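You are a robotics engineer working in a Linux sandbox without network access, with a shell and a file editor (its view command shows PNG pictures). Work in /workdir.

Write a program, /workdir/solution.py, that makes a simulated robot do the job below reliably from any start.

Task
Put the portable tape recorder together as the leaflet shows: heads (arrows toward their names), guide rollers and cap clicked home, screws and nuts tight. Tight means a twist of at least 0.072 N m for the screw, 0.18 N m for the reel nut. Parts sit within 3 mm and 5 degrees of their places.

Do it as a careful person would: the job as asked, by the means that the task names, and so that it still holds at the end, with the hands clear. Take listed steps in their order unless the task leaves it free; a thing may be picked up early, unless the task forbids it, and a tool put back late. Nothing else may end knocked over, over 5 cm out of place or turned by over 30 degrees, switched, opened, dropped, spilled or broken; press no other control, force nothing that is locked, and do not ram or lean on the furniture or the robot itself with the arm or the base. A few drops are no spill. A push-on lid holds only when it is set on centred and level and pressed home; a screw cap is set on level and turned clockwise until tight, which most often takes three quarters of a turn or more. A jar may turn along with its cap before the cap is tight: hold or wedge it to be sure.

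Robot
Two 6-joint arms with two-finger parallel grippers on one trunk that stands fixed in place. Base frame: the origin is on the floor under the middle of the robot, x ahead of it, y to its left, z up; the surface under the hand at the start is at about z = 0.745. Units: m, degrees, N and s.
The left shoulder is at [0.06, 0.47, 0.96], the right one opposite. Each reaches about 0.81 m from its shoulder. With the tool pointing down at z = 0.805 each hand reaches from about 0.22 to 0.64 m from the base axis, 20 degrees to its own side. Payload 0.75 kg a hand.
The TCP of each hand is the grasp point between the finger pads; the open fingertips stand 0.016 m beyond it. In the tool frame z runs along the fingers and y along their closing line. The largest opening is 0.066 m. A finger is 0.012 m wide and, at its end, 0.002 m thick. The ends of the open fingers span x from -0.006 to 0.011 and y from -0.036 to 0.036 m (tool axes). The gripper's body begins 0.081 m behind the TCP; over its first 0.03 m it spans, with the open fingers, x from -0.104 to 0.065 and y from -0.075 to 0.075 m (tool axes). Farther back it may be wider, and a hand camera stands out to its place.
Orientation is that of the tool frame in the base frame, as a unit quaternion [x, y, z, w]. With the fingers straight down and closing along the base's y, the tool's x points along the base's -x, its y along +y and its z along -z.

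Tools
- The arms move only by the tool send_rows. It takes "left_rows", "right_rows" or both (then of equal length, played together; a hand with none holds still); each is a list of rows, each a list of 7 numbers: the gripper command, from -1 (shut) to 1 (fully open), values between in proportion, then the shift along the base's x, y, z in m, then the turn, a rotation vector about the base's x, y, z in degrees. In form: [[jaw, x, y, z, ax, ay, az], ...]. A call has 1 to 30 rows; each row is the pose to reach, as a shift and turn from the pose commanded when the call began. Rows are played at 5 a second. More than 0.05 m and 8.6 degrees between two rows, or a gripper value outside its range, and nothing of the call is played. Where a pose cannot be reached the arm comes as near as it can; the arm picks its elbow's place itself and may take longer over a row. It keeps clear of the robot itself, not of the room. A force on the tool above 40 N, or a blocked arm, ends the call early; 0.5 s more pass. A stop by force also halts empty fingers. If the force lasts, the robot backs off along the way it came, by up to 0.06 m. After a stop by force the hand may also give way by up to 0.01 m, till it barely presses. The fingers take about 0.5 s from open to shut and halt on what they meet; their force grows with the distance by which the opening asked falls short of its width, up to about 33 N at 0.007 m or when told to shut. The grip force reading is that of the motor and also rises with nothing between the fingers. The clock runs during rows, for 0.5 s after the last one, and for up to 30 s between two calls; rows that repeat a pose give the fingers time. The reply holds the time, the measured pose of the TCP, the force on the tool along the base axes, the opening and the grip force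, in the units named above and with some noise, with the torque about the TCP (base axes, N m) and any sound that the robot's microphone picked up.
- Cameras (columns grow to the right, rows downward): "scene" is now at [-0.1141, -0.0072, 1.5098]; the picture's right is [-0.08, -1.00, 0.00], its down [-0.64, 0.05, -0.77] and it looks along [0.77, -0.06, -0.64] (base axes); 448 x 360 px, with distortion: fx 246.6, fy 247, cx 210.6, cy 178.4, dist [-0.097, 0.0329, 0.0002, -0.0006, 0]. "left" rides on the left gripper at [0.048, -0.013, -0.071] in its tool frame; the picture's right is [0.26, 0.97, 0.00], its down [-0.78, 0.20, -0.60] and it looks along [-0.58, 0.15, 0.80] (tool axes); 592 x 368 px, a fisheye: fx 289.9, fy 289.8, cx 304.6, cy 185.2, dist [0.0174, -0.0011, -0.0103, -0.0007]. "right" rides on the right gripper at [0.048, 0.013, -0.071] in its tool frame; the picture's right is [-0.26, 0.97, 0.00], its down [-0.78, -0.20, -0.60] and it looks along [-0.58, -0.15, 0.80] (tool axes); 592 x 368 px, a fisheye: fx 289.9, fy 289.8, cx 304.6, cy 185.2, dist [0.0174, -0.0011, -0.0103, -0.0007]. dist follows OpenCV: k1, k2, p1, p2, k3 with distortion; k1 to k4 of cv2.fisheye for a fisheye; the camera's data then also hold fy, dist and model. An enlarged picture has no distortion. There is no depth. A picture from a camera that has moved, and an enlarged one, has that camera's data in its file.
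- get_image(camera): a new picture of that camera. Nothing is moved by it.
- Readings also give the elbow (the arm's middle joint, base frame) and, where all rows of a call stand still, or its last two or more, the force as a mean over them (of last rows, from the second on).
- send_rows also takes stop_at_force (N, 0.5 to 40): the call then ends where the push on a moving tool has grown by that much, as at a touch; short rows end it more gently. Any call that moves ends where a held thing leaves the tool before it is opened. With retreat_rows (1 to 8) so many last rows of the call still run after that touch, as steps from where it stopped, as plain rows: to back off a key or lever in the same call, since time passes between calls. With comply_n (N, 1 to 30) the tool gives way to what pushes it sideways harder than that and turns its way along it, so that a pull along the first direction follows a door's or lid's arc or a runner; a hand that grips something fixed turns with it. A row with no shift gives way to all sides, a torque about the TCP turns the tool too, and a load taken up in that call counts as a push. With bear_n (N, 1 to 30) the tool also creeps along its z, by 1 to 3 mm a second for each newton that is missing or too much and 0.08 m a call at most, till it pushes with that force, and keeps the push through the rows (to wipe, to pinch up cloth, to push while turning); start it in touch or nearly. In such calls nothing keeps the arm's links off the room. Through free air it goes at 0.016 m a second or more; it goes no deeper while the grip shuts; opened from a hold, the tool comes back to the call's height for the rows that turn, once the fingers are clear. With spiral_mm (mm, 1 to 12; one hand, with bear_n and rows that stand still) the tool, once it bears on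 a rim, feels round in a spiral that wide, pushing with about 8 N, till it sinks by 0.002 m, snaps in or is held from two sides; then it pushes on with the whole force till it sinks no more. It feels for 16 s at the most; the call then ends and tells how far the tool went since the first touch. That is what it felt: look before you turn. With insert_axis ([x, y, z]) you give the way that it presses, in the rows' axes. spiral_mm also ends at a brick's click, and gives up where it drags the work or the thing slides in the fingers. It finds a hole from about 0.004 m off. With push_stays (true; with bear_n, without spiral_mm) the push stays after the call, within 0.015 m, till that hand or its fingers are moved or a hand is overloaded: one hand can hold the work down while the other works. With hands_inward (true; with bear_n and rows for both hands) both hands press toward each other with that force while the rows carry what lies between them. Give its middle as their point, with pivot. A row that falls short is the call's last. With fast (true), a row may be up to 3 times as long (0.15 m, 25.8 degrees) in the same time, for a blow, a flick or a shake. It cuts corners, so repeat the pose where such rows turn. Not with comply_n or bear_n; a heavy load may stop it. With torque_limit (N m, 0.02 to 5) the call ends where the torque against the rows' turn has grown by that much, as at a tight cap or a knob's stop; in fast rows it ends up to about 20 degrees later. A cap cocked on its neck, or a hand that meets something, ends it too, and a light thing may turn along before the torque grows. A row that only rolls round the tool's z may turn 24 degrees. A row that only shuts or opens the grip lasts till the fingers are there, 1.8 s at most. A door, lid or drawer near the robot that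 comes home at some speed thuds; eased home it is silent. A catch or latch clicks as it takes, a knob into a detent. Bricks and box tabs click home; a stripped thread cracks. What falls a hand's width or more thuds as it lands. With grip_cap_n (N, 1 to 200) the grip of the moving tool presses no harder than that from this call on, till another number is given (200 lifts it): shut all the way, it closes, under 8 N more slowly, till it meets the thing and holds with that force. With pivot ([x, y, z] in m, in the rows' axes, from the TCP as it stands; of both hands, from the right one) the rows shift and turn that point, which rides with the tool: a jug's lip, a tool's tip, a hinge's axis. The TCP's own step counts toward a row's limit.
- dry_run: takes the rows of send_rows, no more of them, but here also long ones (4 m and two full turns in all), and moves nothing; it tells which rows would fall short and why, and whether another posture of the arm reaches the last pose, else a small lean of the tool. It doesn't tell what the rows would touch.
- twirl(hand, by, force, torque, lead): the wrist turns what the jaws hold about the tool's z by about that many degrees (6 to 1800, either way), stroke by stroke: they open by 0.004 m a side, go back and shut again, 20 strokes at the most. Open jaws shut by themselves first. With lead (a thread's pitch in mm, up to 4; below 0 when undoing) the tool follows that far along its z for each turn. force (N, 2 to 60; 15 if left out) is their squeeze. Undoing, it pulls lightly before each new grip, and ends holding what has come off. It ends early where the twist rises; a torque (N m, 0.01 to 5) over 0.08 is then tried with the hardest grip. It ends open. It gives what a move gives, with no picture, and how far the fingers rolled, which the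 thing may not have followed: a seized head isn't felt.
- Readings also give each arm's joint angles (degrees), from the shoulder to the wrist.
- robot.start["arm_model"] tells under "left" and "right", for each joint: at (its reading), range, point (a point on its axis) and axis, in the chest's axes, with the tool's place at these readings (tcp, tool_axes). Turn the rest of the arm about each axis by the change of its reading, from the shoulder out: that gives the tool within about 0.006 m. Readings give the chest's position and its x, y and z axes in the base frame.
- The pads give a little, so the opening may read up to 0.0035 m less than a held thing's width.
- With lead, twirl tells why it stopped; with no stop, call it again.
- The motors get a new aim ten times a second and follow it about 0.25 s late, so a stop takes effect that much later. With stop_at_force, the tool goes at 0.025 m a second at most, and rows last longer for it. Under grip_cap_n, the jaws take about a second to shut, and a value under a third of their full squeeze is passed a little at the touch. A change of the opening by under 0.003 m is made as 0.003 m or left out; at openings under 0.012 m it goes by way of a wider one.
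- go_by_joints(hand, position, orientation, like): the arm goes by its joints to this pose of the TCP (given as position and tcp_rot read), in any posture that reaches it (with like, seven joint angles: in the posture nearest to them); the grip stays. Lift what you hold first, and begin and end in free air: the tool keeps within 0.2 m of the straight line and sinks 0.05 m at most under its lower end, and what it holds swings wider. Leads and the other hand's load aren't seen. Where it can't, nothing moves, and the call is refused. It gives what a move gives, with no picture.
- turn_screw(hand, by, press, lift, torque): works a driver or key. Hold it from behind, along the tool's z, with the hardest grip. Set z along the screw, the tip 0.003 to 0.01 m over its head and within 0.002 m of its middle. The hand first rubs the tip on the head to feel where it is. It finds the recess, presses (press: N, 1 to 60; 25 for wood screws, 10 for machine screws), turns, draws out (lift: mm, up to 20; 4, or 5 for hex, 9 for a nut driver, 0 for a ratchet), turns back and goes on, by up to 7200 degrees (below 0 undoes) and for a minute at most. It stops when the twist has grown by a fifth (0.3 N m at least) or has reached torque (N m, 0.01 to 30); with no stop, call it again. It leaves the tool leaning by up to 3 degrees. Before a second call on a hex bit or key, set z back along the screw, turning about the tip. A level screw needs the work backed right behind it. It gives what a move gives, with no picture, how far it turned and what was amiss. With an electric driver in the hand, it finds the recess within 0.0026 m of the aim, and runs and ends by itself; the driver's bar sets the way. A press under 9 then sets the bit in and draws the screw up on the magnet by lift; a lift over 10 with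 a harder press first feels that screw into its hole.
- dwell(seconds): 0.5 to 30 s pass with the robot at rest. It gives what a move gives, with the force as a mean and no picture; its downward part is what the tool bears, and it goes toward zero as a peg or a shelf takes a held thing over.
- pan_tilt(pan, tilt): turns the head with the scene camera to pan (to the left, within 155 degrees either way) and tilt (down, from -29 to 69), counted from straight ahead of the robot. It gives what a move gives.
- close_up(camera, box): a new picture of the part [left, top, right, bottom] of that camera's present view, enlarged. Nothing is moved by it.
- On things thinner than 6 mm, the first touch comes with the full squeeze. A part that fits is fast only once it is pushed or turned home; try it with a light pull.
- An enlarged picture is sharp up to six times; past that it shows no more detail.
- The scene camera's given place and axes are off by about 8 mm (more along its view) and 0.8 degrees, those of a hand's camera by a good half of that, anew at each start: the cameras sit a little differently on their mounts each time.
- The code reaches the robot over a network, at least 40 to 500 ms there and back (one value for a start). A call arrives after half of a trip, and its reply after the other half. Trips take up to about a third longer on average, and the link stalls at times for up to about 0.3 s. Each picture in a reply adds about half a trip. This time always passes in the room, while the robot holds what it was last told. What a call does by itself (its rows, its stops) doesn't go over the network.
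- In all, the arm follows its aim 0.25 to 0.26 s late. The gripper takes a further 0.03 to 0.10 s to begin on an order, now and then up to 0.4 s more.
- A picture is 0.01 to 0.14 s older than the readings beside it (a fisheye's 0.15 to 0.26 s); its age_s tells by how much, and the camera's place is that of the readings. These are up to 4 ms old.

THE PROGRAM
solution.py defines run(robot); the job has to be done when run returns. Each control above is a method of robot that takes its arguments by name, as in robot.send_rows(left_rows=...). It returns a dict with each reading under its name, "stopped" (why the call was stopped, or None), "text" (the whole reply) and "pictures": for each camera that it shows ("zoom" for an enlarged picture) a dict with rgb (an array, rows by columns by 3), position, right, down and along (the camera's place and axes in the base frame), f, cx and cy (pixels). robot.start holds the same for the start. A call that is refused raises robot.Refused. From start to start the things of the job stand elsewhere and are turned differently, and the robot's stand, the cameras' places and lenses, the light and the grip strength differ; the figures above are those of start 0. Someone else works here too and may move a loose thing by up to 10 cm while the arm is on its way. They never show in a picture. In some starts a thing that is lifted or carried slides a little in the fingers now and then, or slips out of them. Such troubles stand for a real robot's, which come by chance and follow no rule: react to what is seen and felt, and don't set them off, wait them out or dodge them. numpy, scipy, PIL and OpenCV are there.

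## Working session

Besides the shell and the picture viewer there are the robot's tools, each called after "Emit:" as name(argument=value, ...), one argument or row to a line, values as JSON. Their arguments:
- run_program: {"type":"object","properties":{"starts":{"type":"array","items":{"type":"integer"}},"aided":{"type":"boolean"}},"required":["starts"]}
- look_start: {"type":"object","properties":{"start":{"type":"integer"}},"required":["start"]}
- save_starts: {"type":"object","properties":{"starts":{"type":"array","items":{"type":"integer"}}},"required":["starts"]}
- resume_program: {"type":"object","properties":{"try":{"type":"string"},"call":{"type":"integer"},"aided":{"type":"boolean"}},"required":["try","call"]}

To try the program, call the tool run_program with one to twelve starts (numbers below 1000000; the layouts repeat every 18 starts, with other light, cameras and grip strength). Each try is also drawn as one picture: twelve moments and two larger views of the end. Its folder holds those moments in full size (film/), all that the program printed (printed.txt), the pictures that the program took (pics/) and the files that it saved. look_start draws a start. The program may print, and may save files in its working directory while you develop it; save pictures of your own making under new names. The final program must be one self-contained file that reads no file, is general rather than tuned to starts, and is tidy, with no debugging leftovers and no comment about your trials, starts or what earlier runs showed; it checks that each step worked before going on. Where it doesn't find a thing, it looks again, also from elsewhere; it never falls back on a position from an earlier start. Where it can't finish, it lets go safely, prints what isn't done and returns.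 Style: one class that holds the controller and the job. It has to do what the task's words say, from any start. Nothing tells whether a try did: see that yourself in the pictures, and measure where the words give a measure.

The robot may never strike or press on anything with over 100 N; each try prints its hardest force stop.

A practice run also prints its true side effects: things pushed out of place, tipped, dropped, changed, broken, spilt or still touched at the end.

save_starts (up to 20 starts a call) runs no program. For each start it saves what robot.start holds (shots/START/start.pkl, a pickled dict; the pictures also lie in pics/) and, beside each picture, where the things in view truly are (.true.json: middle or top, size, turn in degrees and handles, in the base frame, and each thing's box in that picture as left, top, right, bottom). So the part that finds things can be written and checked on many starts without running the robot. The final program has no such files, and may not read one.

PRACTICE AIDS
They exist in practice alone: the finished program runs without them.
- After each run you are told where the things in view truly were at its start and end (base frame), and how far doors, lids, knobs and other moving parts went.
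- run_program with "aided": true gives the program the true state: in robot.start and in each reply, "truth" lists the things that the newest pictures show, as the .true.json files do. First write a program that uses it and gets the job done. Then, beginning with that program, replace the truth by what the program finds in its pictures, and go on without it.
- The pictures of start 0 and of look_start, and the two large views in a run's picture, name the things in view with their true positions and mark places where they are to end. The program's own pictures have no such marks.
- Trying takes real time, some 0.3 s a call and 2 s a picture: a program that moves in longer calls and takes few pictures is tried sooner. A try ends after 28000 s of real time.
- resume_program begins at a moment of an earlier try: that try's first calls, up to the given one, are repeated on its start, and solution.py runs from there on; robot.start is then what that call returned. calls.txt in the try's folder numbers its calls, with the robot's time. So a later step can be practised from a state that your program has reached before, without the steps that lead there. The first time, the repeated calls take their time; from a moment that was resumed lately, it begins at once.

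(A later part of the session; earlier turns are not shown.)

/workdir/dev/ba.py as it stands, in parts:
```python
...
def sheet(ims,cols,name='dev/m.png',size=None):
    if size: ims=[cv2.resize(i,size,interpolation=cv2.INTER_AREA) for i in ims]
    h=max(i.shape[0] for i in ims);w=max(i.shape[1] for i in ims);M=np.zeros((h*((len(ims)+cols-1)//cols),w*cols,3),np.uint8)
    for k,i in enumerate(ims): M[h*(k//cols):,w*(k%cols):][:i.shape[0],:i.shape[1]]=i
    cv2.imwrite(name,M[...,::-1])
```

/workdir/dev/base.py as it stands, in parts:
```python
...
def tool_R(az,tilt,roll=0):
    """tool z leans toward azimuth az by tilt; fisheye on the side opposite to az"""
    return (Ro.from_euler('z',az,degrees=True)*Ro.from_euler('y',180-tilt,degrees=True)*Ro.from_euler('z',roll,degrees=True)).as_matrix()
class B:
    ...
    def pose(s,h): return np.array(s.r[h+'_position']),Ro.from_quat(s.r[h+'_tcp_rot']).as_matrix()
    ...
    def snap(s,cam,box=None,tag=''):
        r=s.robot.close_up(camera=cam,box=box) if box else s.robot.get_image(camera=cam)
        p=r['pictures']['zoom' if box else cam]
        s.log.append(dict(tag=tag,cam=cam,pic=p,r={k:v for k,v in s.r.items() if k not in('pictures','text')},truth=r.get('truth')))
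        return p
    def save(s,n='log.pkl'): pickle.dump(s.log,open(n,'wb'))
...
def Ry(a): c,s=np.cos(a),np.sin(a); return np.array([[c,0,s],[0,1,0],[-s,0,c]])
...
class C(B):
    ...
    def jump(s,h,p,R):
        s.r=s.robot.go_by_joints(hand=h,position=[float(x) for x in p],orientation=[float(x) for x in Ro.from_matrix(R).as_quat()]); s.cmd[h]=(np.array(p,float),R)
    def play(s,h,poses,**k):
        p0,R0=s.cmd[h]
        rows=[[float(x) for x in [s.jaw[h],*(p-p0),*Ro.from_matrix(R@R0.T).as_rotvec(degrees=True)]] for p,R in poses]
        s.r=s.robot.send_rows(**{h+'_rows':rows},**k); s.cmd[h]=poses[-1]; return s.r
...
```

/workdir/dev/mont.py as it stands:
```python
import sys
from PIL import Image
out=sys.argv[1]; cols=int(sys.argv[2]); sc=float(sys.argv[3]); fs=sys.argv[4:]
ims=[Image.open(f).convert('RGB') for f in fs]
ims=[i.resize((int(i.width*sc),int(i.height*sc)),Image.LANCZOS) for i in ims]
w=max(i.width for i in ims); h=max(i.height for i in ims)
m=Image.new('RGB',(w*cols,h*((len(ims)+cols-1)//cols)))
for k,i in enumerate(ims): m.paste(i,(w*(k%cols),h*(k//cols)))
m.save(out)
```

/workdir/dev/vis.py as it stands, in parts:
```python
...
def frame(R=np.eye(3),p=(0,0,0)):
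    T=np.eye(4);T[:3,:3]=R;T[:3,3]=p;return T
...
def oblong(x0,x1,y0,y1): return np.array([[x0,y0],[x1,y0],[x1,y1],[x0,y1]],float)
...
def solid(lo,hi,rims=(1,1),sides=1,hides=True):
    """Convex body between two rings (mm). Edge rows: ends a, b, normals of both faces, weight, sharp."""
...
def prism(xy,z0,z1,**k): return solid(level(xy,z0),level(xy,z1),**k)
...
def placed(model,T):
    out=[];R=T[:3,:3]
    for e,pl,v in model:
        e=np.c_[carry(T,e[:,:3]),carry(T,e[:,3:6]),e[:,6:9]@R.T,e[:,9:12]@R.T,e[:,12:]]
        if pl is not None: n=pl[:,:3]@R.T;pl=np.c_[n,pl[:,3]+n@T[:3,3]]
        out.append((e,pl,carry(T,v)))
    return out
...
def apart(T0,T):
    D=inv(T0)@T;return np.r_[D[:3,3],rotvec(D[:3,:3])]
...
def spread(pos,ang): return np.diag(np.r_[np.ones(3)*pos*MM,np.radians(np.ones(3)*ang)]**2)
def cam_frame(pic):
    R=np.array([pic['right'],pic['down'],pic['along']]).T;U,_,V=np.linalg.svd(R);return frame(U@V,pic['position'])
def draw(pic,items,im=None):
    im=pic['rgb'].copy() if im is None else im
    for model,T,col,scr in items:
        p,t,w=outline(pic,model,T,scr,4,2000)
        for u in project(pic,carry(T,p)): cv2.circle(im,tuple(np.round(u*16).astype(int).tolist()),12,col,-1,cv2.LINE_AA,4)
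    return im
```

View /workdir/dev/m.png

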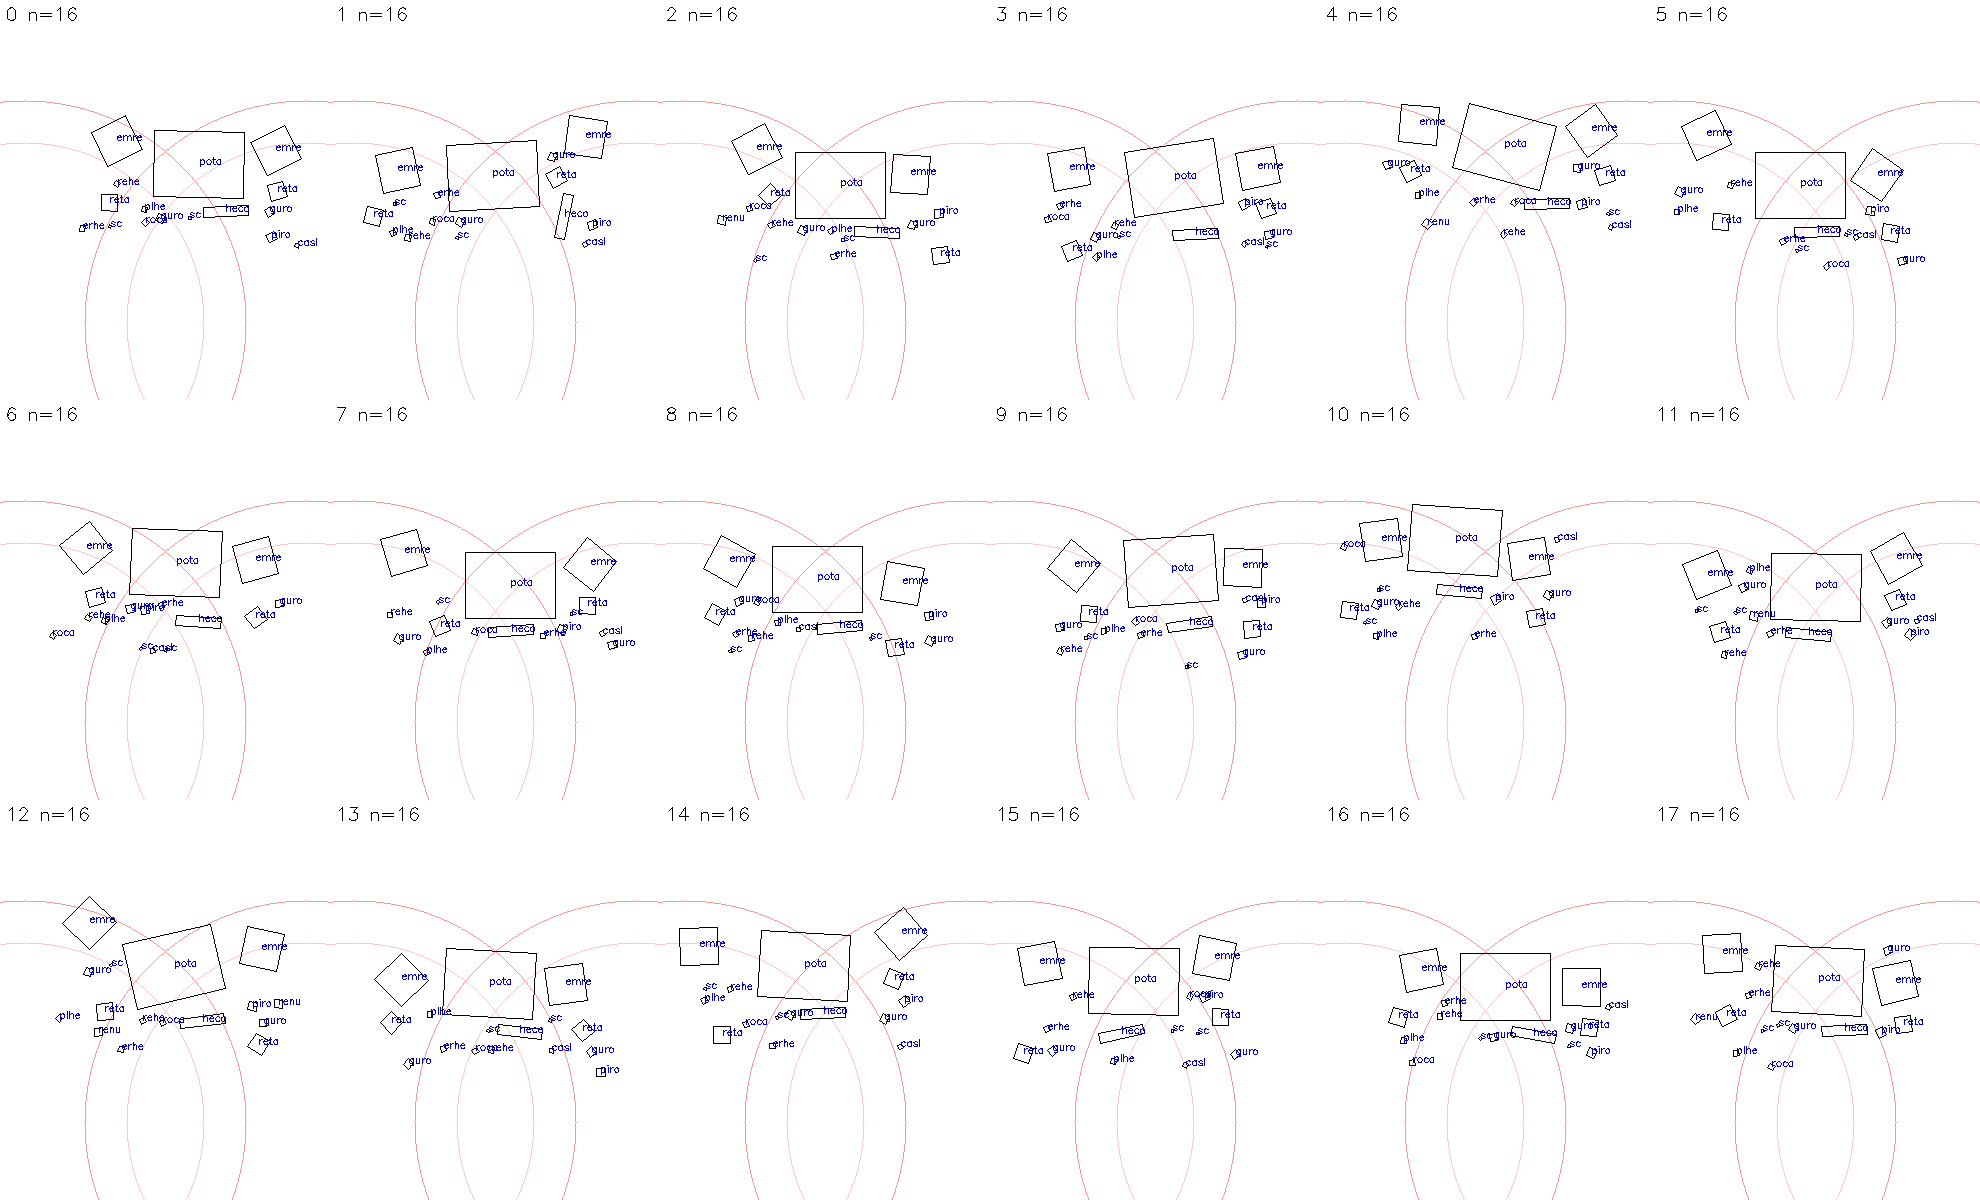

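```bash
cd /workdir; cat > solution.py <<'E'
import os,sys,time,traceback
sys.path.insert(0,'/workdir/dev')
from base import *
np.set_printoptions(precision=1,suppress=True,linewidth=200)
F=open('log.txt','w')
def rec(b,h,tag):
    print(tag,b.cmd[h][0]*1000,b.pose(h)[0]*1000,b.r[h+'_ft_force'],b.r['stopped'] or '',file=F,flush=True)
def line(b,h,p,n=None,**k):
    p0,R=b.cmd[h];p=np.array(p,float);n=n or max(1,int(np.ceil(np.linalg.norm(p-p0)/.015)))
    b.play(h,[(p0+(p-p0)*(i+1)/n,R) for i in range(n)],**k)
def run(robot):
    b=C(robot); st=int(os.getcwd().split('start')[-1])
    try: job(b,st,robot)
    except Exception: traceback.print_exc()
    b.save()
def job(b,st,robot):
    if st<18:
        b.jump('left',[.2,.68,1.0],tool_R(55,0));b.jump('right',[.2,-.68,1.0],tool_R(-55,0))
        robot.pan_tilt(pan=0,tilt=48)
        p=b.snap('scene',None,'full')
        P=np.array([[x,y,z] for x in(.22,.82) for y in(-.56,.56) for z in (.745,.76)])-p['position']
        u=P@p['right']/(P@p['along'])*p['f']+p['cx'];v=P@p['down']/(P@p['along'])*p['f']+p['cy']
        print(u.min(),u.max(),v.min(),v.max(),file=F)
        W,H=90,72
        for y in np.linspace(v.min(),v.max()-H,int(np.ceil((v.max()-v.min())/(H-4)))):
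            for x in np.linspace(u.min(),u.max()-W,int(np.ceil((u.max()-u.min())/(W-4)))):
                x=min(max(x,0),448-W)
                b.snap('scene',[int(x),int(y),int(x)+W,int(y)+H],'tile')
    if st==18:
        b.jump('left',[.36,.2,1.0],tool_R(-90,53))
        for roll in (0,90,180-10,-90):
            b.jump('right',[.36,-.08,.93],tool_R(90,0,roll) if roll!=170 else tool_R(90,0,130))
            b.snap('left',[150,0,450,300],'gripper');b.log[-1]['r']=b.r
        b.jaw['right']=-1;line(b,'right',b.cmd['right'][0],4)
        b.snap('left',[150,0,450,300],'gripper')
    if st==36:
        h='right';b.jaw[h]=-1
        b.jump(h,[.455,-.25,.9],tool_R(0,30));line(b,h,[.455,-.25,.805]);rec(b,h,'hover')
        for i in range(12):
            line(b,h,b.cmd[h][0]+[.007,0,0]);rec(b,h,'push')
            if b.r['stopped']: break
        line(b,h,b.cmd[h][0]+[-.05,0,0]);line(b,h,b.cmd[h][0]+[0,0,.1])
        robot.pan_tilt(pan=0,tilt=30)
        p=b.snap('scene',None,'full')
E
```

```text
(no output)
```

Emit:
run_program(
  starts=[0,1,2,3,4,5,6,7,8,9,18,36],
  aided=true,
)

```text
start 0: the program ran to its end; ended at 8 s after 14 calls; force stops 0; side effects: none; picture: runs/009_start0/film.png
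truly, at the start (base frame, m): portable tape recorder middle [0.585, -0.114, 0.798], turned -91.0 degrees; head cover middle [0.429, -0.203, 0.762], turned -88.0 degrees; reel table middle [0.457, 0.185, 0.752], turned 179.0 degrees; empty reel middle [0.664, 0.161, 0.75], turned -64.0 degrees; reel table middle [0.496, -0.374, 0.752], turned -73.0 degrees; empty reel middle [0.632, -0.369, 0.75], turned 117.0 degrees; capstan sleeve middle [0.314, -0.44, 0.755], turned 68.0 degrees; pinch roller middle [0.343, -0.355, 0.753], turned 30.0 degrees; erase head middle [0.371, 0.275, 0.754], turned -96.0 degrees; record head middle [0.52, 0.16, 0.754], turned 148.0 degrees; playback head middle [0.435, 0.069, 0.754], turned -12.0 degrees; screw middle [0.378, 0.183, 0.748], turned 62.0 degrees; screw middle [0.407, -0.083, 0.748], turned 180.0 degrees; guide roller middle [0.405, 0.015, 0.754], turned 158.0 degrees; guide roller middle [0.427, -0.348, 0.754], turned -58.0 degrees; roller cap middle [0.391, 0.066, 0.751], turned 137.0 degrees
truly, at the end (base frame, m): portable tape recorder middle [0.585, -0.114, 0.798], turned -91.0 degrees; head cover middle [0.429, -0.203, 0.762], turned -88.0 degrees; reel table middle [0.457, 0.185, 0.752], turned 179.0 degrees; empty reel middle [0.664, 0.161, 0.75], turned -64.0 degrees; reel table middle [0.496, -0.374, 0.752], turned -73.0 degrees; empty reel middle [0.632, -0.369, 0.75], turned 117.0 degrees; capstan sleeve middle [0.314, -0.44, 0.755], turned 68.0 degrees; pinch roller middle [0.343, -0.355, 0.753], turned 30.0 degrees; erase head middle [0.371, 0.275, 0.754], turned -96.0 degrees; record head middle [0.52, 0.16, 0.754], turned 148.0 degrees; playback head middle [0.435, 0.069, 0.754], turned -12.0 degrees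; screw middle [0.378, 0.183, 0.748], turned 62.0 degrees; screw middle [0.407, -0.083, 0.748], turned 180.0 degrees; guide roller middle [0.405, 0.015, 0.754], turned 158.0 degrees; guide roller middle [0.427, -0.348, 0.754], turned -58.0 degrees; roller cap middle [0.391, 0.066, 0.751], turned 137.0 degrees

start 1: the program ran to its end; ended at 14 s after 14 calls; force stops 0; side effects: none; picture: runs/009_start1/film.png
truly, at the start (base frame, m): portable tape recorder middle [0.547, 0.007, 0.798], turned -87.0 degrees; head cover middle [0.412, -0.23, 0.762], turned 168.0 degrees; reel table middle [0.411, 0.405, 0.752], turned 76.0 degrees; empty reel middle [0.565, 0.324, 0.75], turned 12.0 degrees; reel table middle [0.541, -0.206, 0.752], turned -150.0 degrees; empty reel middle [0.676, -0.302, 0.75], turned -98.0 degrees; capstan sleeve middle [0.319, -0.301, 0.755], turned -53.0 degrees; pinch roller middle [0.383, -0.325, 0.753], turned -74.0 degrees; erase head middle [0.483, 0.193, 0.754], turned 15.0 degrees; record head middle [0.34, 0.29, 0.754], turned 77.0 degrees; playback head middle [0.357, 0.34, 0.754], turned 113.0 degrees; screw middle [0.453, 0.334, 0.748], turned 4.0 degrees; screw middle [0.341, 0.126, 0.748], turned -107.0 degrees; guide roller middle [0.393, 0.116, 0.754], turned 151.0 degrees; guide roller middle [0.61, -0.191, 0.754], turned 69.0 degrees; roller cap middle [0.394, 0.208, 0.751], turned 76.0 degrees
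truly, at the end (base frame, m): portable tape recorder middle [0.547, 0.007, 0.798], turned -87.0 degrees; head cover middle [0.412, -0.23, 0.762], turned 168.0 degrees; reel table middle [0.411, 0.405, 0.752], turned 76.0 degrees; empty reel middle [0.565, 0.324, 0.75], turned 12.0 degrees; reel table middle [0.541, -0.206, 0.752], turned -150.0 degrees; empty reel middle [0.676, -0.302, 0.75], turned -98.0 degrees; capstan sleeve middle [0.319, -0.301, 0.755], turned -53.0 degrees; pinch roller middle [0.383, -0.325, 0.753], turned -74.0 degrees; erase head middle [0.483, 0.193, 0.754], turned 15.0 degrees; record head middle [0.34, 0.29, 0.754], turned 77.0 degrees; playback head middle [0.357, 0.34, 0.754], turned 113.0 degrees; screw middle [0.453, 0.334, 0.748], turned 4.0 degrees; screw middle [0.341, 0.126, 0.748], turned -107.0 degrees; guide roller middle [0.393, 0.116, 0.754], turned 151.0 degrees; guide roller middle [0.61, -0.191, 0.754], turned 69.0 degrees; roller cap middle [0.394, 0.208, 0.751], turned 76.0 degrees

start 2: the program ran to its end; ended at 14 s after 14 calls; force stops 0; side effects: none; picture: runs/009_start2/film.png
truly, at the start (base frame, m): portable tape recorder middle [0.514, -0.05, 0.798], turned -90.0 degrees; head cover middle [0.358, -0.173, 0.762], turned -92.0 degrees; reel table middle [0.482, 0.183, 0.752], turned 44.0 degrees; empty reel middle [0.636, 0.228, 0.75], turned -152.0 degrees; reel table middle [0.282, -0.384, 0.752], turned -173.0 degrees; empty reel middle [0.552, -0.285, 0.75], turned -4.0 degrees; pinch roller middle [0.421, -0.38, 0.753], turned 92.0 degrees; erase head middle [0.279, -0.03, 0.754], turned -80.0 degrees; record head middle [0.383, 0.179, 0.754], turned 34.0 degrees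; playback head middle [0.363, -0.02, 0.754], turned 38.0 degrees; screw middle [0.333, -0.06, 0.748], turned 86.0 degrees; screw middle [0.266, 0.232, 0.749], turned 41.0 degrees; guide roller middle [0.364, 0.075, 0.754], turned -112.0 degrees; guide roller middle [0.383, -0.291, 0.754], turned 160.0 degrees; roller cap middle [0.438, 0.252, 0.751], turned -80.0 degrees; reel nut middle [0.398, 0.343, 0.752], turned -12.0 degrees
truly, at the end (base frame, m): portable tape recorder middle [0.514, -0.05, 0.798], turned -90.0 degrees; head cover middle [0.358, -0.173, 0.762], turned -92.0 degrees; reel table middle [0.482, 0.183, 0.752], turned 44.0 degrees; empty reel middle [0.636, 0.228, 0.75], turned -152.0 degrees; reel table middle [0.282, -0.384, 0.752], turned -173.0 degrees; empty reel middle [0.552, -0.285, 0.75], turned -4.0 degrees; pinch roller middle [0.421, -0.38, 0.753], turned 92.0 degrees; erase head middle [0.279, -0.03, 0.754], turned -80.0 degrees; record head middle [0.383, 0.179, 0.754], turned 34.0 degrees; playback head middle [0.363, -0.02, 0.754], turned 38.0 degrees; screw middle [0.333, -0.06, 0.748], turned 86.0 degrees; screw middle [0.266, 0.232, 0.749], turned 41.0 degrees; guide roller middle [0.364, 0.075, 0.754], turned -112.0 degrees; guide roller middle [0.383, -0.291, 0.754], turned 160.0 degrees; roller cap middle [0.438, 0.252, 0.751], turned -80.0 degrees; reel nut middle [0.398, 0.343, 0.752], turned -12.0 degrees

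start 3: the program ran to its end; ended at 9 s after 12 calls; force stops 0; side effects: none; picture: runs/009_start3/film.png
truly, at the start (base frame, m): portable tape recorder middle [0.54, -0.064, 0.798], turned -81.0 degrees; head cover middle [0.352, -0.135, 0.762], turned -88.0 degrees; reel table middle [0.298, 0.276, 0.752], turned 22.0 degrees; empty reel middle [0.569, 0.286, 0.75], turned -170.0 degrees; reel table middle [0.438, -0.37, 0.752], turned 110.0 degrees; empty reel middle [0.573, -0.343, 0.75], turned -79.0 degrees; capstan sleeve middle [0.319, -0.297, 0.755], turned 143.0 degrees; pinch roller middle [0.452, -0.298, 0.753], turned 30.0 degrees; erase head middle [0.446, 0.317, 0.754], turned -68.0 degrees; record head middle [0.381, 0.134, 0.754], turned 155.0 degrees; playback head middle [0.274, 0.196, 0.754], turned 132.0 degrees; screw middle [0.344, 0.12, 0.748], turned -67.0 degrees; screw middle [0.311, -0.373, 0.749], turned -17.0 degrees; guide roller middle [0.343, 0.2, 0.754], turned -24.0 degrees; guide roller middle [0.351, -0.38, 0.754], turned 100.0 degrees; roller cap middle [0.402, 0.357, 0.751], turned -77.0 degrees
truly, at the end (base frame, m): portable tape recorder middle [0.54, -0.064, 0.798], turned -81.0 degrees; head cover middle [0.352, -0.135, 0.762], turned -88.0 degrees; reel table middle [0.298, 0.276, 0.752], turned 22.0 degrees; empty reel middle [0.569, 0.286, 0.75], turned -170.0 degrees; reel table middle [0.438, -0.37, 0.752], turned 110.0 degrees; empty reel middle [0.573, -0.343, 0.75], turned -79.0 degrees; capstan sleeve middle [0.319, -0.297, 0.755], turned 143.0 degrees; pinch roller middle [0.452, -0.298, 0.753], turned 30.0 degrees; erase head middle [0.446, 0.317, 0.754], turned -68.0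 degrees; record head middle [0.381, 0.134, 0.754], turned 155.0 degrees; playback head middle [0.274, 0.196, 0.754], turned 132.0 degrees; screw middle [0.344, 0.12, 0.748], turned -67.0 degrees; screw middle [0.311, -0.373, 0.749], turned -17.0 degrees; guide roller middle [0.343, 0.2, 0.754], turned -24.0 degrees; guide roller middle [0.351, -0.38, 0.754], turned 100.0 degrees; roller cap middle [0.402, 0.357, 0.751], turned -77.0 degrees

start 4: the program ran to its end; ended at 10 s after 14 calls; force stops 0; side effects: none; picture: runs/009_start4/film.png
truly, at the start (base frame, m): portable tape recorder middle [0.644, -0.066, 0.798], turned 75.0 degrees; head cover middle [0.453, -0.207, 0.762], turned -88.0 degrees; reel table middle [0.562, 0.248, 0.752], turned 114.0 degrees; empty reel middle [0.717, 0.219, 0.75], turned 85.0 degrees; reel table middle [0.549, -0.4, 0.752], turned 109.0 degrees; empty reel middle [0.697, -0.355, 0.75], turned 35.0 degrees; capstan sleeve middle [0.376, -0.42, 0.755], turned 152.0 degrees; pinch roller middle [0.453, -0.323, 0.753], turned 15.0 degrees; erase head middle [0.458, 0.038, 0.754], turned 47.0 degrees; record head middle [0.351, -0.063, 0.754], turned 45.0 degrees; playback head middle [0.482, 0.223, 0.754], turned 89.0 degrees; screw middle [0.42, -0.411, 0.748], turned -108.0 degrees; guide roller middle [0.583, 0.325, 0.754], turned 110.0 degrees; guide roller middle [0.572, -0.308, 0.754], turned 85.0 degrees; roller cap middle [0.456, -0.098, 0.751], turned -36.0 degrees; reel nut middle [0.386, 0.192, 0.752], turned -130.0 degrees
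truly, at the end (base frame, m): portable tape recorder middle [0.644, -0.066, 0.798], turned 75.0 degrees; head cover middle [0.453, -0.207, 0.762], turned -88.0 degrees; reel table middle [0.562, 0.248, 0.752], turned 114.0 degrees; empty reel middle [0.717, 0.219, 0.75], turned 85.0 degrees; reel table middle [0.549, -0.4, 0.752], turned 109.0 degrees; empty reel middle [0.697, -0.355, 0.75], turned 35.0 degrees; capstan sleeve middle [0.376, -0.42, 0.755], turned 152.0 degrees; pinch roller middle [0.453, -0.323, 0.753], turned 15.0 degrees; erase head middle [0.458, 0.038, 0.754], turned 47.0 degrees; record head middle [0.351, -0.063, 0.754], turned 45.0 degrees; playback head middle [0.482, 0.223, 0.754], turned 89.0 degrees; screw middle [0.42, -0.411, 0.748], turned -108.0 degrees; guide roller middle [0.583, 0.325, 0.754], turned 110.0 degrees; guide roller middle [0.572, -0.308, 0.754], turned 85.0 degrees; reel nut middle [0.386, 0.192, 0.752], turned -130.0 degrees; reel nut middle [0.468, -0.425, 0.752], turned -29.0 degrees

start 5: the program ran to its end; ended at 11 s after 12 calls; force stops 0; side effects: none; picture: runs/009_start5/film.png
truly, at the start (base frame, m): portable tape recorder middle [0.515, 0.05, 0.798], turned -90.0 degrees; head cover middle [0.36, -0.007, 0.762], turned -89.0 degrees; reel table middle [0.393, 0.313, 0.752], turned 175.0 degrees; empty reel middle [0.682, 0.363, 0.75], turned -66.0 degrees; reel table middle [0.356, -0.251, 0.752], turned 171.0 degrees; empty reel middle [0.549, -0.207, 0.75], turned 145.0 degrees; capstan sleeve middle [0.342, -0.138, 0.755], turned 36.0 degrees; pinch roller middle [0.43, -0.186, 0.753], turned 171.0 degrees; erase head middle [0.328, 0.106, 0.754], turned -154.0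 degrees; record head middle [0.515, 0.281, 0.754], turned 165.0 degrees; playback head middle [0.427, 0.46, 0.754], turned -93.0 degrees; screw middle [0.351, -0.105, 0.748], turned -116.0 degrees; screw middle [0.298, 0.059, 0.748], turned -85.0 degrees; guide roller middle [0.493, 0.45, 0.754], turned 150.0 degrees; guide roller middle [0.263, -0.291, 0.754], turned -76.0 degrees; roller cap middle [0.245, -0.04, 0.751], turned 43.0 degrees
truly, at the end (base frame, m): portable tape recorder middle [0.515, 0.05, 0.798], turned -90.0 degrees; head cover middle [0.36, -0.007, 0.762], turned -89.0 degrees; reel table middle [0.393, 0.313, 0.752], turned 175.0 degrees; empty reel middle [0.682, 0.363, 0.75], turned -66.0 degrees; reel table middle [0.356, -0.251, 0.752], turned 171.0 degrees; empty reel middle [0.549, -0.207, 0.75], turned 145.0 degrees; capstan sleeve middle [0.342, -0.138, 0.755], turned 36.0 degrees; pinch roller middle [0.43, -0.186, 0.753], turned 171.0 degrees; erase head middle [0.328, 0.106, 0.754], turned -154.0 degrees; record head middle [0.515, 0.281, 0.754], turned 165.0 degrees; playback head middle [0.427, 0.46, 0.754], turned -93.0 degrees; screw middle [0.351, -0.105, 0.748], turned -116.0 degrees; screw middle [0.298, 0.059, 0.748], turned -85.0 degrees; guide roller middle [0.493, 0.45, 0.754], turned 150.0 degrees; guide roller middle [0.263, -0.291, 0.754], turned -76.0 degrees; roller cap middle [0.245, -0.04, 0.751], turned 43.0 degrees

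start 6: the program ran to its end; ended at 11 s after 12 calls; force stops 0; side effects: none; picture: runs/009_start6/film.png
truly, at the start (base frame, m): portable tape recorder middle [0.59, -0.037, 0.798], turned -92.0 degrees; head cover middle [0.394, -0.112, 0.762], turned -94.0 degrees; reel table middle [0.476, 0.232, 0.752], turned 15.0 degrees; empty reel middle [0.639, 0.263, 0.75], turned -51.0 degrees; reel table middle [0.408, -0.303, 0.752], turned -143.0 degrees; empty reel middle [0.6, -0.301, 0.75], turned 16.0 degrees; capstan sleeve middle [0.298, 0.041, 0.755], turned -81.0 degrees; pinch roller middle [0.433, 0.066, 0.753], turned 6.0 degrees; erase head middle [0.449, 0.012, 0.754], turned 16.0 degrees; record head middle [0.407, 0.255, 0.754], turned -123.0 degrees; playback head middle [0.396, 0.201, 0.754], turned 162.0 degrees; screw middle [0.298, -0.003, 0.748], turned 159.0 degrees; screw middle [0.305, 0.08, 0.748], turned 131.0 degrees; guide roller middle [0.438, 0.115, 0.754], turned -75.0 degrees; guide roller middle [0.455, -0.381, 0.754], turned -174.0 degrees; roller cap middle [0.347, 0.374, 0.751], turned -36.0 degrees
truly, at the end (base frame, m): portable tape recorder middle [0.59, -0.037, 0.798], turned -92.0 degrees; head cover middle [0.394, -0.112, 0.762], turned -94.0 degrees; reel table middle [0.476, 0.232, 0.752], turned 15.0 degrees; empty reel middle [0.639, 0.263, 0.75], turned -51.0 degrees; reel table middle [0.408, -0.303, 0.752], turned -143.0 degrees; empty reel middle [0.6, -0.301, 0.75], turned 16.0 degrees; capstan sleeve middle [0.298, 0.041, 0.755], turned -81.0 degrees; pinch roller middle [0.433, 0.066, 0.753], turned 6.0 degrees; erase head middle [0.449, 0.012, 0.754], turned 16.0 degrees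; record head middle [0.407, 0.255, 0.754], turned -123.0 degrees; playback head middle [0.396, 0.201, 0.754], turned 162.0 degrees; screw middle [0.298, -0.003, 0.748], turned 159.0 degrees; screw middle [0.305, 0.08, 0.748], turned 131.0 degrees; guide roller middle [0.438, 0.115, 0.754], turned -75.0 degrees; guide roller middle [0.455, -0.381, 0.754], turned -174.0 degrees; roller cap middle [0.347, 0.374, 0.751], turned -36.0 degrees

start 7: the program ran to its end; ended at 13 s after 12 calls; force stops 0; side effects: none; picture: runs/009_start7/film.png
truly, at the start (base frame, m): portable tape recorder middle [0.514, -0.05, 0.798], turned -90.0 degrees; head cover middle [0.363, -0.054, 0.762], turned -87.0 degrees; reel table middle [0.38, 0.183, 0.752], turned 110.0 degrees; empty reel middle [0.624, 0.303, 0.75], turned -164.0 degrees; reel table middle [0.447, -0.308, 0.752], turned 89.0 degrees; empty reel middle [0.585, -0.317, 0.75], turned -129.0 degrees; capstan sleeve middle [0.355, -0.357, 0.755], turned -145.0 degrees; pinch roller middle [0.368, -0.224, 0.753], turned -22.0 degrees; erase head middle [0.347, -0.161, 0.754], turned -3.0 degrees; record head middle [0.417, 0.35, 0.754], turned 0.0 degrees; playback head middle [0.292, 0.228, 0.754], turned -155.0 degrees; screw middle [0.42, -0.255, 0.748], turned -96.0 degrees; screw middle [0.459, 0.19, 0.749], turned -34.0 degrees; guide roller middle [0.336, 0.321, 0.754], turned -125.0 degrees; guide roller middle [0.316, -0.391, 0.754], turned -166.0 degrees; roller cap middle [0.36, 0.066, 0.751], turned -105.0 degrees
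truly, at the end (base frame, m): portable tape recorder middle [0.514, -0.05, 0.798], turned -90.0 degrees; head cover middle [0.363, -0.054, 0.762], turned -87.0 degrees; reel table middle [0.38, 0.183, 0.752], turned 110.0 degrees; empty reel middle [0.624, 0.303, 0.75], turned -164.0 degrees; reel table middle [0.447, -0.308, 0.752], turned 89.0 degrees; empty reel middle [0.585, -0.317, 0.75], turned -129.0 degrees; capstan sleeve middle [0.355, -0.357, 0.755], turned -145.0 degrees; pinch roller middle [0.368, -0.224, 0.753], turned -22.0 degrees; erase head middle [0.347, -0.161, 0.754], turned -3.0 degrees; record head middle [0.417, 0.35, 0.754], turned 0.0 degrees; playback head middle [0.292, 0.228, 0.754], turned -155.0 degrees; screw middle [0.42, -0.255, 0.748], turned -96.0 degrees; guide roller middle [0.336, 0.321, 0.754], turned -125.0 degrees; guide roller middle [0.316, -0.391, 0.754], turned -166.0 degrees; roller cap middle [0.36, 0.066, 0.751], turned -105.0 degrees; reel nut middle [0.566, 0.178, 0.752], turned 164.0 degrees

start 8: the program ran to its end; ended at 9 s after 14 calls; force stops 0; side effects: none; picture: runs/009_start8/film.png
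truly, at the start (base frame, m): portable tape recorder middle [0.535, 0.024, 0.798], turned -90.0 degrees; head cover middle [0.374, -0.049, 0.762], turned 95.0 degrees; reel table middle [0.419, 0.364, 0.752], turned -29.0 degrees; empty reel middle [0.595, 0.319, 0.75], turned -119.0 degrees; reel table middle [0.309, -0.233, 0.752], turned 98.0 degrees; empty reel middle [0.521, -0.258, 0.75], turned -10.0 degrees; capstan sleeve middle [0.368, 0.088, 0.755], turned -91.0 degrees; pinch roller middle [0.413, -0.346, 0.753], turned 96.0 degrees; erase head middle [0.353, 0.297, 0.754], turned -145.0 degrees; record head middle [0.339, 0.246, 0.754], turned 97.0 degrees; playback head middle [0.391, 0.158, 0.754], turned 3.0 degrees; screw middle [0.296, 0.315, 0.748], turned -173.0 degrees; screw middle [0.339, -0.153, 0.749], turned 113.0 degrees; guide roller middle [0.462, 0.287, 0.754], turned -158.0 degrees; guide roller middle [0.33, -0.35, 0.754], turned 56.0 degrees; roller cap middle [0.459, 0.225, 0.751], turned 152.0 degrees
truly, at the end (base frame, m): portable tape recorder middle [0.535, 0.024, 0.798], turned -90.0 degrees; head cover middle [0.374, -0.049, 0.762], turned 95.0 degrees; reel table middle [0.419, 0.364, 0.752], turned -29.0 degrees; empty reel middle [0.595, 0.319, 0.75], turned -119.0 degrees; reel table middle [0.309, -0.233, 0.752], turned 98.0 degrees; empty reel middle [0.521, -0.258, 0.75], turned -10.0 degrees; capstan sleeve middle [0.368, 0.088, 0.755], turned -91.0 degrees; pinch roller middle [0.413, -0.346, 0.753], turned 96.0 degrees; erase head middle [0.353, 0.297, 0.754], turned -145.0 degrees; record head middle [0.339, 0.246, 0.754], turned 97.0 degrees; playback head middle [0.391, 0.158, 0.754], turned 3.0 degrees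; screw middle [0.296, 0.315, 0.748], turned -173.0 degrees; screw middle [0.339, -0.153, 0.749], turned 113.0 degrees; guide roller middle [0.462, 0.287, 0.754], turned -158.0 degrees; guide roller middle [0.33, -0.35, 0.754], turned 56.0 degrees; roller cap middle [0.459, 0.225, 0.751], turned 152.0 degrees

start 9: the program ran to its end; ended at 12 s after 14 calls; force stops 0; side effects: none; picture: runs/009_start9/film.png
truly, at the start (base frame, m): portable tape recorder middle [0.564, -0.054, 0.798], turned -86.0 degrees; head cover middle [0.384, -0.116, 0.762], turned 98.0 degrees; reel table middle [0.42, 0.221, 0.752], turned 86.0 degrees; empty reel middle [0.58, 0.269, 0.75], turned 50.0 degrees; reel table middle [0.369, -0.324, 0.752], turned 5.0 degrees; empty reel middle [0.574, -0.293, 0.75], turned -92.0 degrees; capstan sleeve middle [0.466, -0.3, 0.755], turned 108.0 degrees; pinch roller middle [0.457, -0.354, 0.753], turned -90.0 degrees; erase head middle [0.35, 0.048, 0.754], turned 20.0 degrees; record head middle [0.295, 0.316, 0.754], turned -117.0 degrees; playback head middle [0.362, 0.17, 0.754], turned 96.0 degrees; screw middle [0.34, 0.23, 0.748], turned -167.0 degrees; screw middle [0.243, -0.106, 0.748], turned -176.0 degrees; guide roller middle [0.375, 0.318, 0.754], turned 103.0 degrees; guide roller middle [0.284, -0.291, 0.754], turned 14.0 degrees; roller cap middle [0.394, 0.065, 0.751], turned -49.0 degrees
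truly, at the end (base frame, m): portable tape recorder middle [0.564, -0.054, 0.798], turned -86.0 degrees; head cover middle [0.384, -0.116, 0.762], turned 98.0 degrees; reel table middle [0.42, 0.221, 0.752], turned 86.0 degrees; empty reel middle [0.58, 0.269, 0.75], turned 50.0 degrees; reel table middle [0.369, -0.324, 0.752], turned 5.0 degrees; empty reel middle [0.574, -0.293, 0.75], turned -92.0 degrees; capstan sleeve middle [0.466, -0.3, 0.755], turned 108.0 degrees; pinch roller middle [0.457, -0.354, 0.753], turned -90.0 degrees; erase head middle [0.35, 0.048, 0.754], turned 20.0 degrees; record head middle [0.295, 0.316, 0.754], turned -117.0 degrees; playback head middle [0.362, 0.17, 0.754], turned 96.0 degrees; screw middle [0.34, 0.23, 0.748], turned -167.0 degrees; screw middle [0.243, -0.106, 0.748], turned -176.0 degrees; guide roller middle [0.375, 0.318, 0.754], turned 103.0 degrees; guide roller middle [0.284, -0.291, 0.754], turned 14.0 degrees; roller cap middle [0.394, 0.065, 0.751], turned -49.0 degrees

start 18: the program ran to its end; ended at 18 s after 11 calls; force stops 0; side effects: none; picture: runs/009_start18/film.png
truly, at the start (base frame, m): portable tape recorder middle [0.585, -0.114, 0.798], turned -91.0 degrees; head cover middle [0.429, -0.203, 0.762], turned -88.0 degrees; reel table middle [0.457, 0.185, 0.752], turned 179.0 degrees; empty reel middle [0.664, 0.161, 0.75], turned -64.0 degrees; reel table middle [0.496, -0.374, 0.752], turned -73.0 degrees; empty reel middle [0.632, -0.369, 0.75], turned 117.0 degrees; capstan sleeve middle [0.314, -0.44, 0.755], turned 68.0 degrees; pinch roller middle [0.343, -0.355, 0.753], turned 30.0 degrees; erase head middle [0.371, 0.275, 0.754], turned -96.0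 degrees; record head middle [0.52, 0.16, 0.754], turned 148.0 degrees; playback head middle [0.435, 0.069, 0.754], turned -12.0 degrees; screw middle [0.378, 0.183, 0.748], turned 62.0 degrees; screw middle [0.407, -0.083, 0.748], turned 180.0 degrees; guide roller middle [0.405, 0.015, 0.754], turned 158.0 degrees; guide roller middle [0.427, -0.348, 0.754], turned -58.0 degrees; roller cap middle [0.391, 0.066, 0.751], turned 137.0 degrees
truly, at the end (base frame, m): portable tape recorder middle [0.585, -0.114, 0.798], turned -91.0 degrees; head cover middle [0.429, -0.203, 0.762], turned -88.0 degrees; reel table middle [0.457, 0.185, 0.752], turned 179.0 degrees; empty reel middle [0.664, 0.161, 0.75], turned -64.0 degrees; reel table middle [0.496, -0.374, 0.752], turned -73.0 degrees; empty reel middle [0.632, -0.369, 0.75], turned 117.0 degrees; capstan sleeve middle [0.314, -0.44, 0.755], turned 68.0 degrees; pinch roller middle [0.343, -0.355, 0.753], turned 30.0 degrees; erase head middle [0.371, 0.275, 0.754], turned -96.0 degrees; record head middle [0.52, 0.16, 0.754], turned 148.0 degrees; playback head middle [0.435, 0.069, 0.754], turned -12.0 degrees; screw middle [0.378, 0.183, 0.748], turned 62.0 degrees; screw middle [0.407, -0.083, 0.748], turned 180.0 degrees; guide roller middle [0.405, 0.015, 0.754], turned 158.0 degrees; guide roller middle [0.427, -0.348, 0.754], turned -58.0 degrees; roller cap middle [0.391, 0.066, 0.751], turned 137.0 degrees

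start 36: the program ran to its end; ended at 19 s after 18 calls; force stops 0; side effects: none; picture: runs/009_start36/film.png
truly, at the start (base frame, m): portable tape recorder middle [0.585, -0.114, 0.798], turned -91.0 degrees; head cover middle [0.429, -0.203, 0.762], turned -88.0 degrees; reel table middle [0.457, 0.185, 0.752], turned 179.0 degrees; empty reel middle [0.664, 0.161, 0.75], turned -63.0 degrees; reel table middle [0.496, -0.374, 0.752], turned -73.0 degrees; empty reel middle [0.632, -0.369, 0.75], turned 117.0 degrees; capstan sleeve middle [0.314, -0.44, 0.755], turned 68.0 degrees; pinch roller middle [0.343, -0.355, 0.753], turned 30.0 degrees; erase head middle [0.371, 0.275, 0.754], turned -96.0 degrees; record head middle [0.52, 0.16, 0.754], turned 148.0 degrees; playback head middle [0.435, 0.069, 0.754], turned -12.0 degrees; screw middle [0.378, 0.183, 0.748], turned 62.0 degrees; screw middle [0.407, -0.083, 0.748], turned 180.0 degrees; guide roller middle [0.405, 0.015, 0.754], turned 158.0 degrees; guide roller middle [0.427, -0.348, 0.754], turned -58.0 degrees; roller cap middle [0.391, 0.066, 0.751], turned 137.0 degrees
truly, at the end (base frame, m): portable tape recorder middle [0.604, -0.111, 0.798], turned -86.0 degrees; head cover middle [0.429, -0.203, 0.762], turned -88.0 degrees; reel table middle [0.457, 0.185, 0.752], turned 179.0 degrees; empty reel middle [0.664, 0.161, 0.75], turned -63.0 degrees; reel table middle [0.496, -0.374, 0.752], turned -73.0 degrees; empty reel middle [0.632, -0.369, 0.75], turned 117.0 degrees; capstan sleeve middle [0.314, -0.44, 0.755], turned 68.0 degrees; pinch roller middle [0.343, -0.355, 0.753], turned 30.0 degrees; erase head middle [0.371, 0.275, 0.754], turned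 -96.0 degrees; record head middle [0.52, 0.16, 0.754], turned 148.0 degrees; playback head middle [0.435, 0.069, 0.754], turned -12.0 degrees; screw middle [0.378, 0.183, 0.748], turned 62.0 degrees; screw middle [0.407, -0.083, 0.748], turned 180.0 degrees; guide roller middle [0.405, 0.015, 0.754], turned 158.0 degrees; guide roller middle [0.427, -0.348, 0.754], turned -58.0 degrees; roller cap middle [0.391, 0.066, 0.751], turned 137.0 degrees
```

```bash
cd /workdir; cat runs/009_start36/log.txt | cut -c1-200; cat runs/009_start0/log.txt; python3 dev/mont.py dev/m.png 3 1 runs/009_start18/pics/*zoom.png
```

```text
hover [ 455. -250.  805.] [ 452.1 -250.3  802.6] [0.9, 1.0, 2.2] 
push [ 462. -250.  805.] [ 455.1 -252.5  798.2] [-4.3, -1.5, 1.7] 
push [ 469. -250.  805.] [ 461.5 -252.   798.4] [-4.5, -2.2, 1.0] 
push [ 476. -250.  805.] [ 468.9 -252.4  797.9] [-3.5, -1.7, 0.7] 
push [ 483. -250.  805.] [ 471.9 -250.4  795.4] [-7.3, -3.9, 0.9] 
push [ 490. -250.  805.] [ 472.2 -249.1  790.9] [-14.0, -3.9, 2.0] 
push [ 497. -250.  805.] [ 472.8 -245.4  786.9] [-18.4, -4.3, 1.8] 
push [ 504. -250.  805.] [ 472.9 -241.   783.1] [-24.1, -4.1, 2.3] 
push [ 511. -250.  805.] [ 477.3 -235.9  782.4] [-24.5, -3.5, 2.7] 
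push [ 518. -250.  805.] [ 481.4 -236.7  781.5] [-25.7, -5.4, 2.0] 
push [ 525. -250.  805.] [ 486.  -238.9  778.6] [-27.8, -6.1, 2.4] 
push [ 532. -250.  805.] [ 493.4 -240.9  778. ] [-28.1, -5.0, 2.4] 
push [ 539. -250.  805.] [ 501.6 -243.   776.4] [-29.9, -7.8, 6.2] 
32.969829583766995 388.8920553904027 135.2054461039595 256.9410794314924
```

View /workdir/dev/m.png

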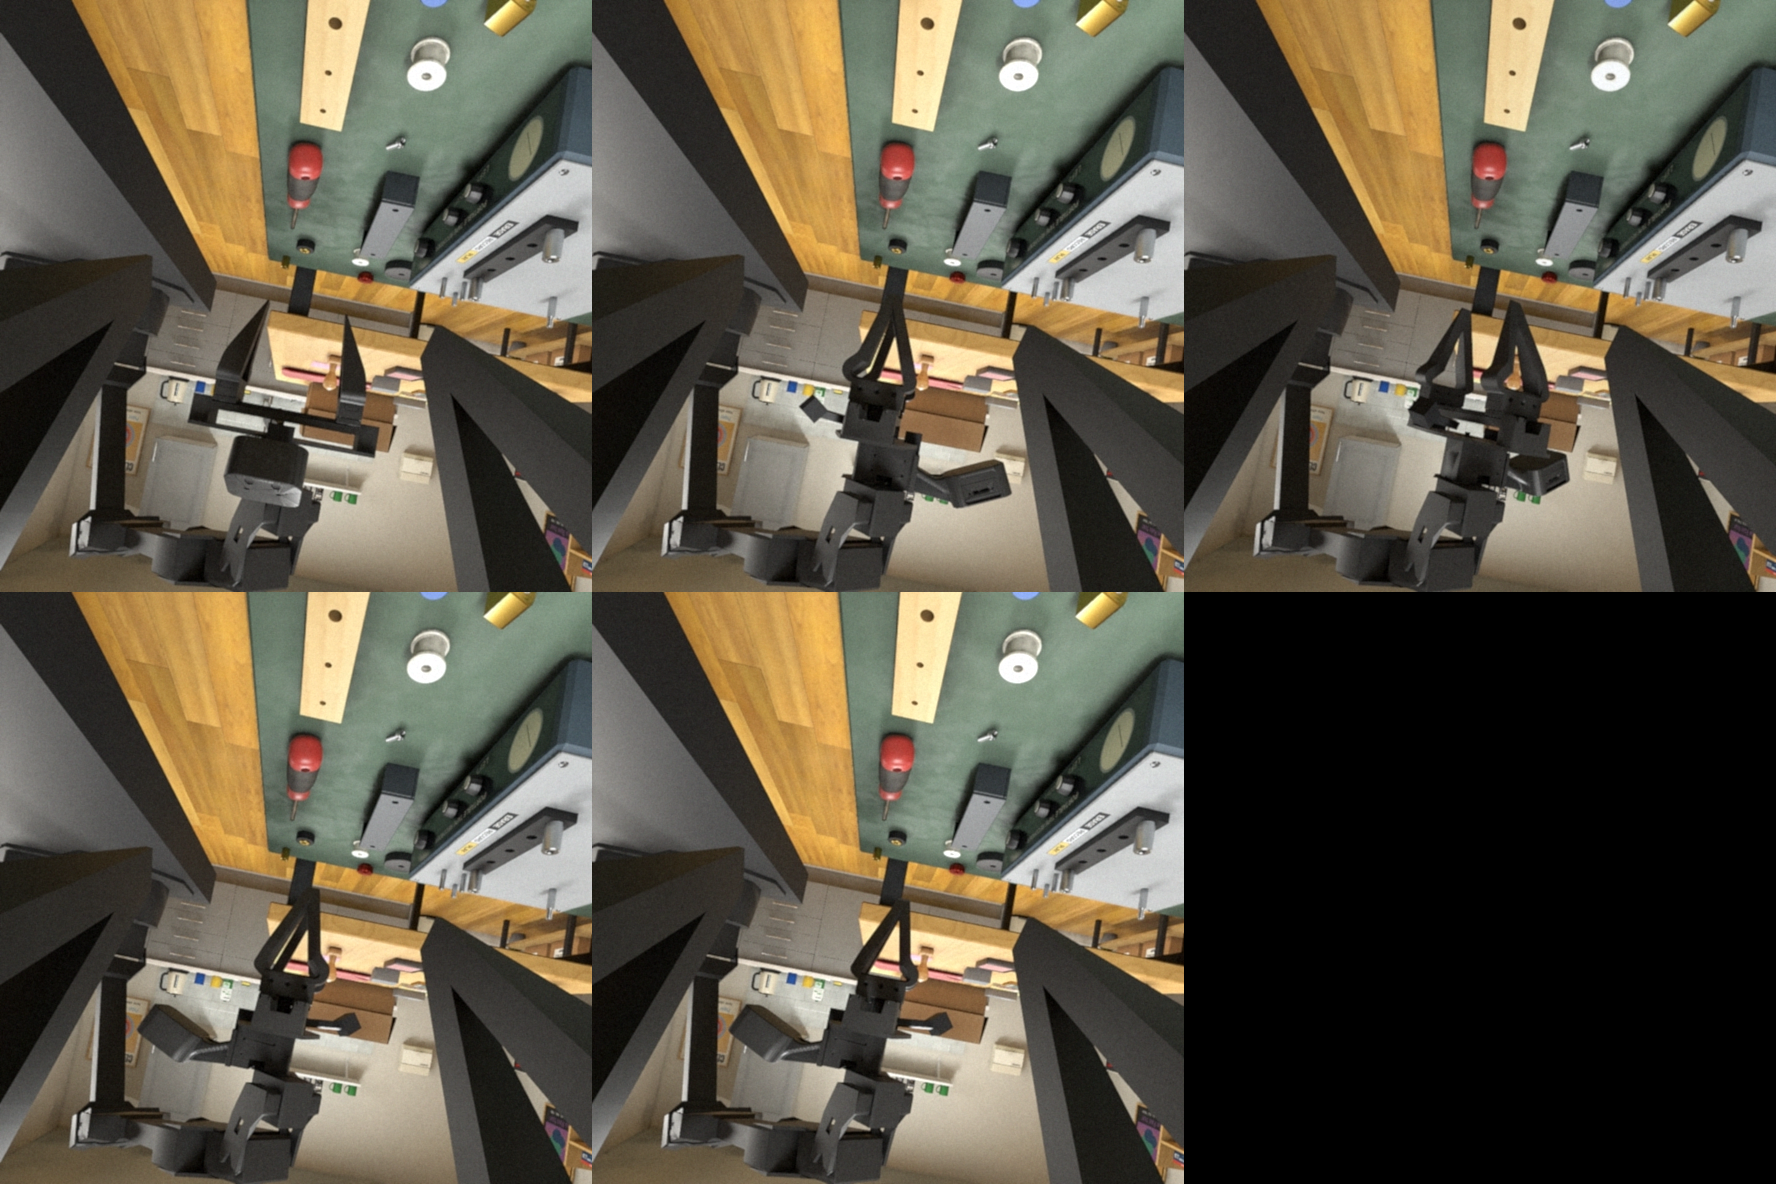

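```bash
cd /workdir
cat > dev/t_grip.py <<'E'
import sys; sys.path.insert(0,'dev')
from ba import *
L=pickle.load(open('runs/009_start18/log.pkl','rb'))
def box(x0,x1,y0,y1,z0,z1): return prism(oblong(x0,x1,y0,y1),z0,z1)
def hand(w):
    m=[]
    for s in (1,-1):
        ring=lambda x0,x1,a,b,z:[[x0,s*(w/2+a),z],[x1,s*(w/2+a),z],[x1,s*(w/2+b),z],[x0,s*(w/2+b),z]]
        m+=solid(ring(-2.1,7.9,0,1.6,16),ring(-15.7,15.1,3.6,18.4,-22),rims=(1,0))+solid(ring(-15.7,15.1,3.6,18.4,-22),ring(-25,20,6,29,-48),rims=(0,1))+solid(ring(-20,20,6,24,-48),ring(-17,17,6,24,-81))
    m+=box(-17,17,-60,60,-100,-81)+box(41,57,4,20,-80,-64)
    m+=placed(box(-21,21,-21,21,-23,0),frame(Ry(np.radians(25)),[-.0855,0,-.1046]))
    return m
ims=[]
for l in L:
    r=l['r'];pic=l['pic'];tool=frame(Ro.from_quat(r['right_tcp_rot']).as_matrix(),r['right_position'])
    T0=inv(cam_frame(pic))@tool;m=hand(r['right_width']*1000)
    T,sc,H,n=fit(pic,m,T0,spread(8,5),keep=8,tries=10000);print(sc,apart(T0,T)*[1e3,1e3,1e3,57,57,57])
    big=dict(pic,rgb=cv2.resize((np.sqrt(pic['rgb']/255)*255).astype(np.uint8),None,fx=2,fy=2),f=pic['f']*2,cx=pic['cx']*2+.5,cy=pic['cy']*2+.5)
    ims.append(draw(big,[(m,T,(255,0,0),())])[560:1100,260:860])
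sheet(ims,3)
E
python3 dev/t_grip.py
```

```text
0.509773989203899 [ 11.82 -30.79 -10.93  -0.9   -2.03  -8.53]
0.48449376381052894 [-25.28   5.71 -16.84   1.89   0.97  -7.51]
0.25305809889949243 [13.99 -0.53  1.32  2.53 -0.21 -1.97]
0.37515697607412596 [ 15.95  14.66 -10.43   6.11  -6.22  -2.76]
0.3626641411454325 [ 25.63  -3.09 -10.71   1.11  -4.19  -4.12]
```

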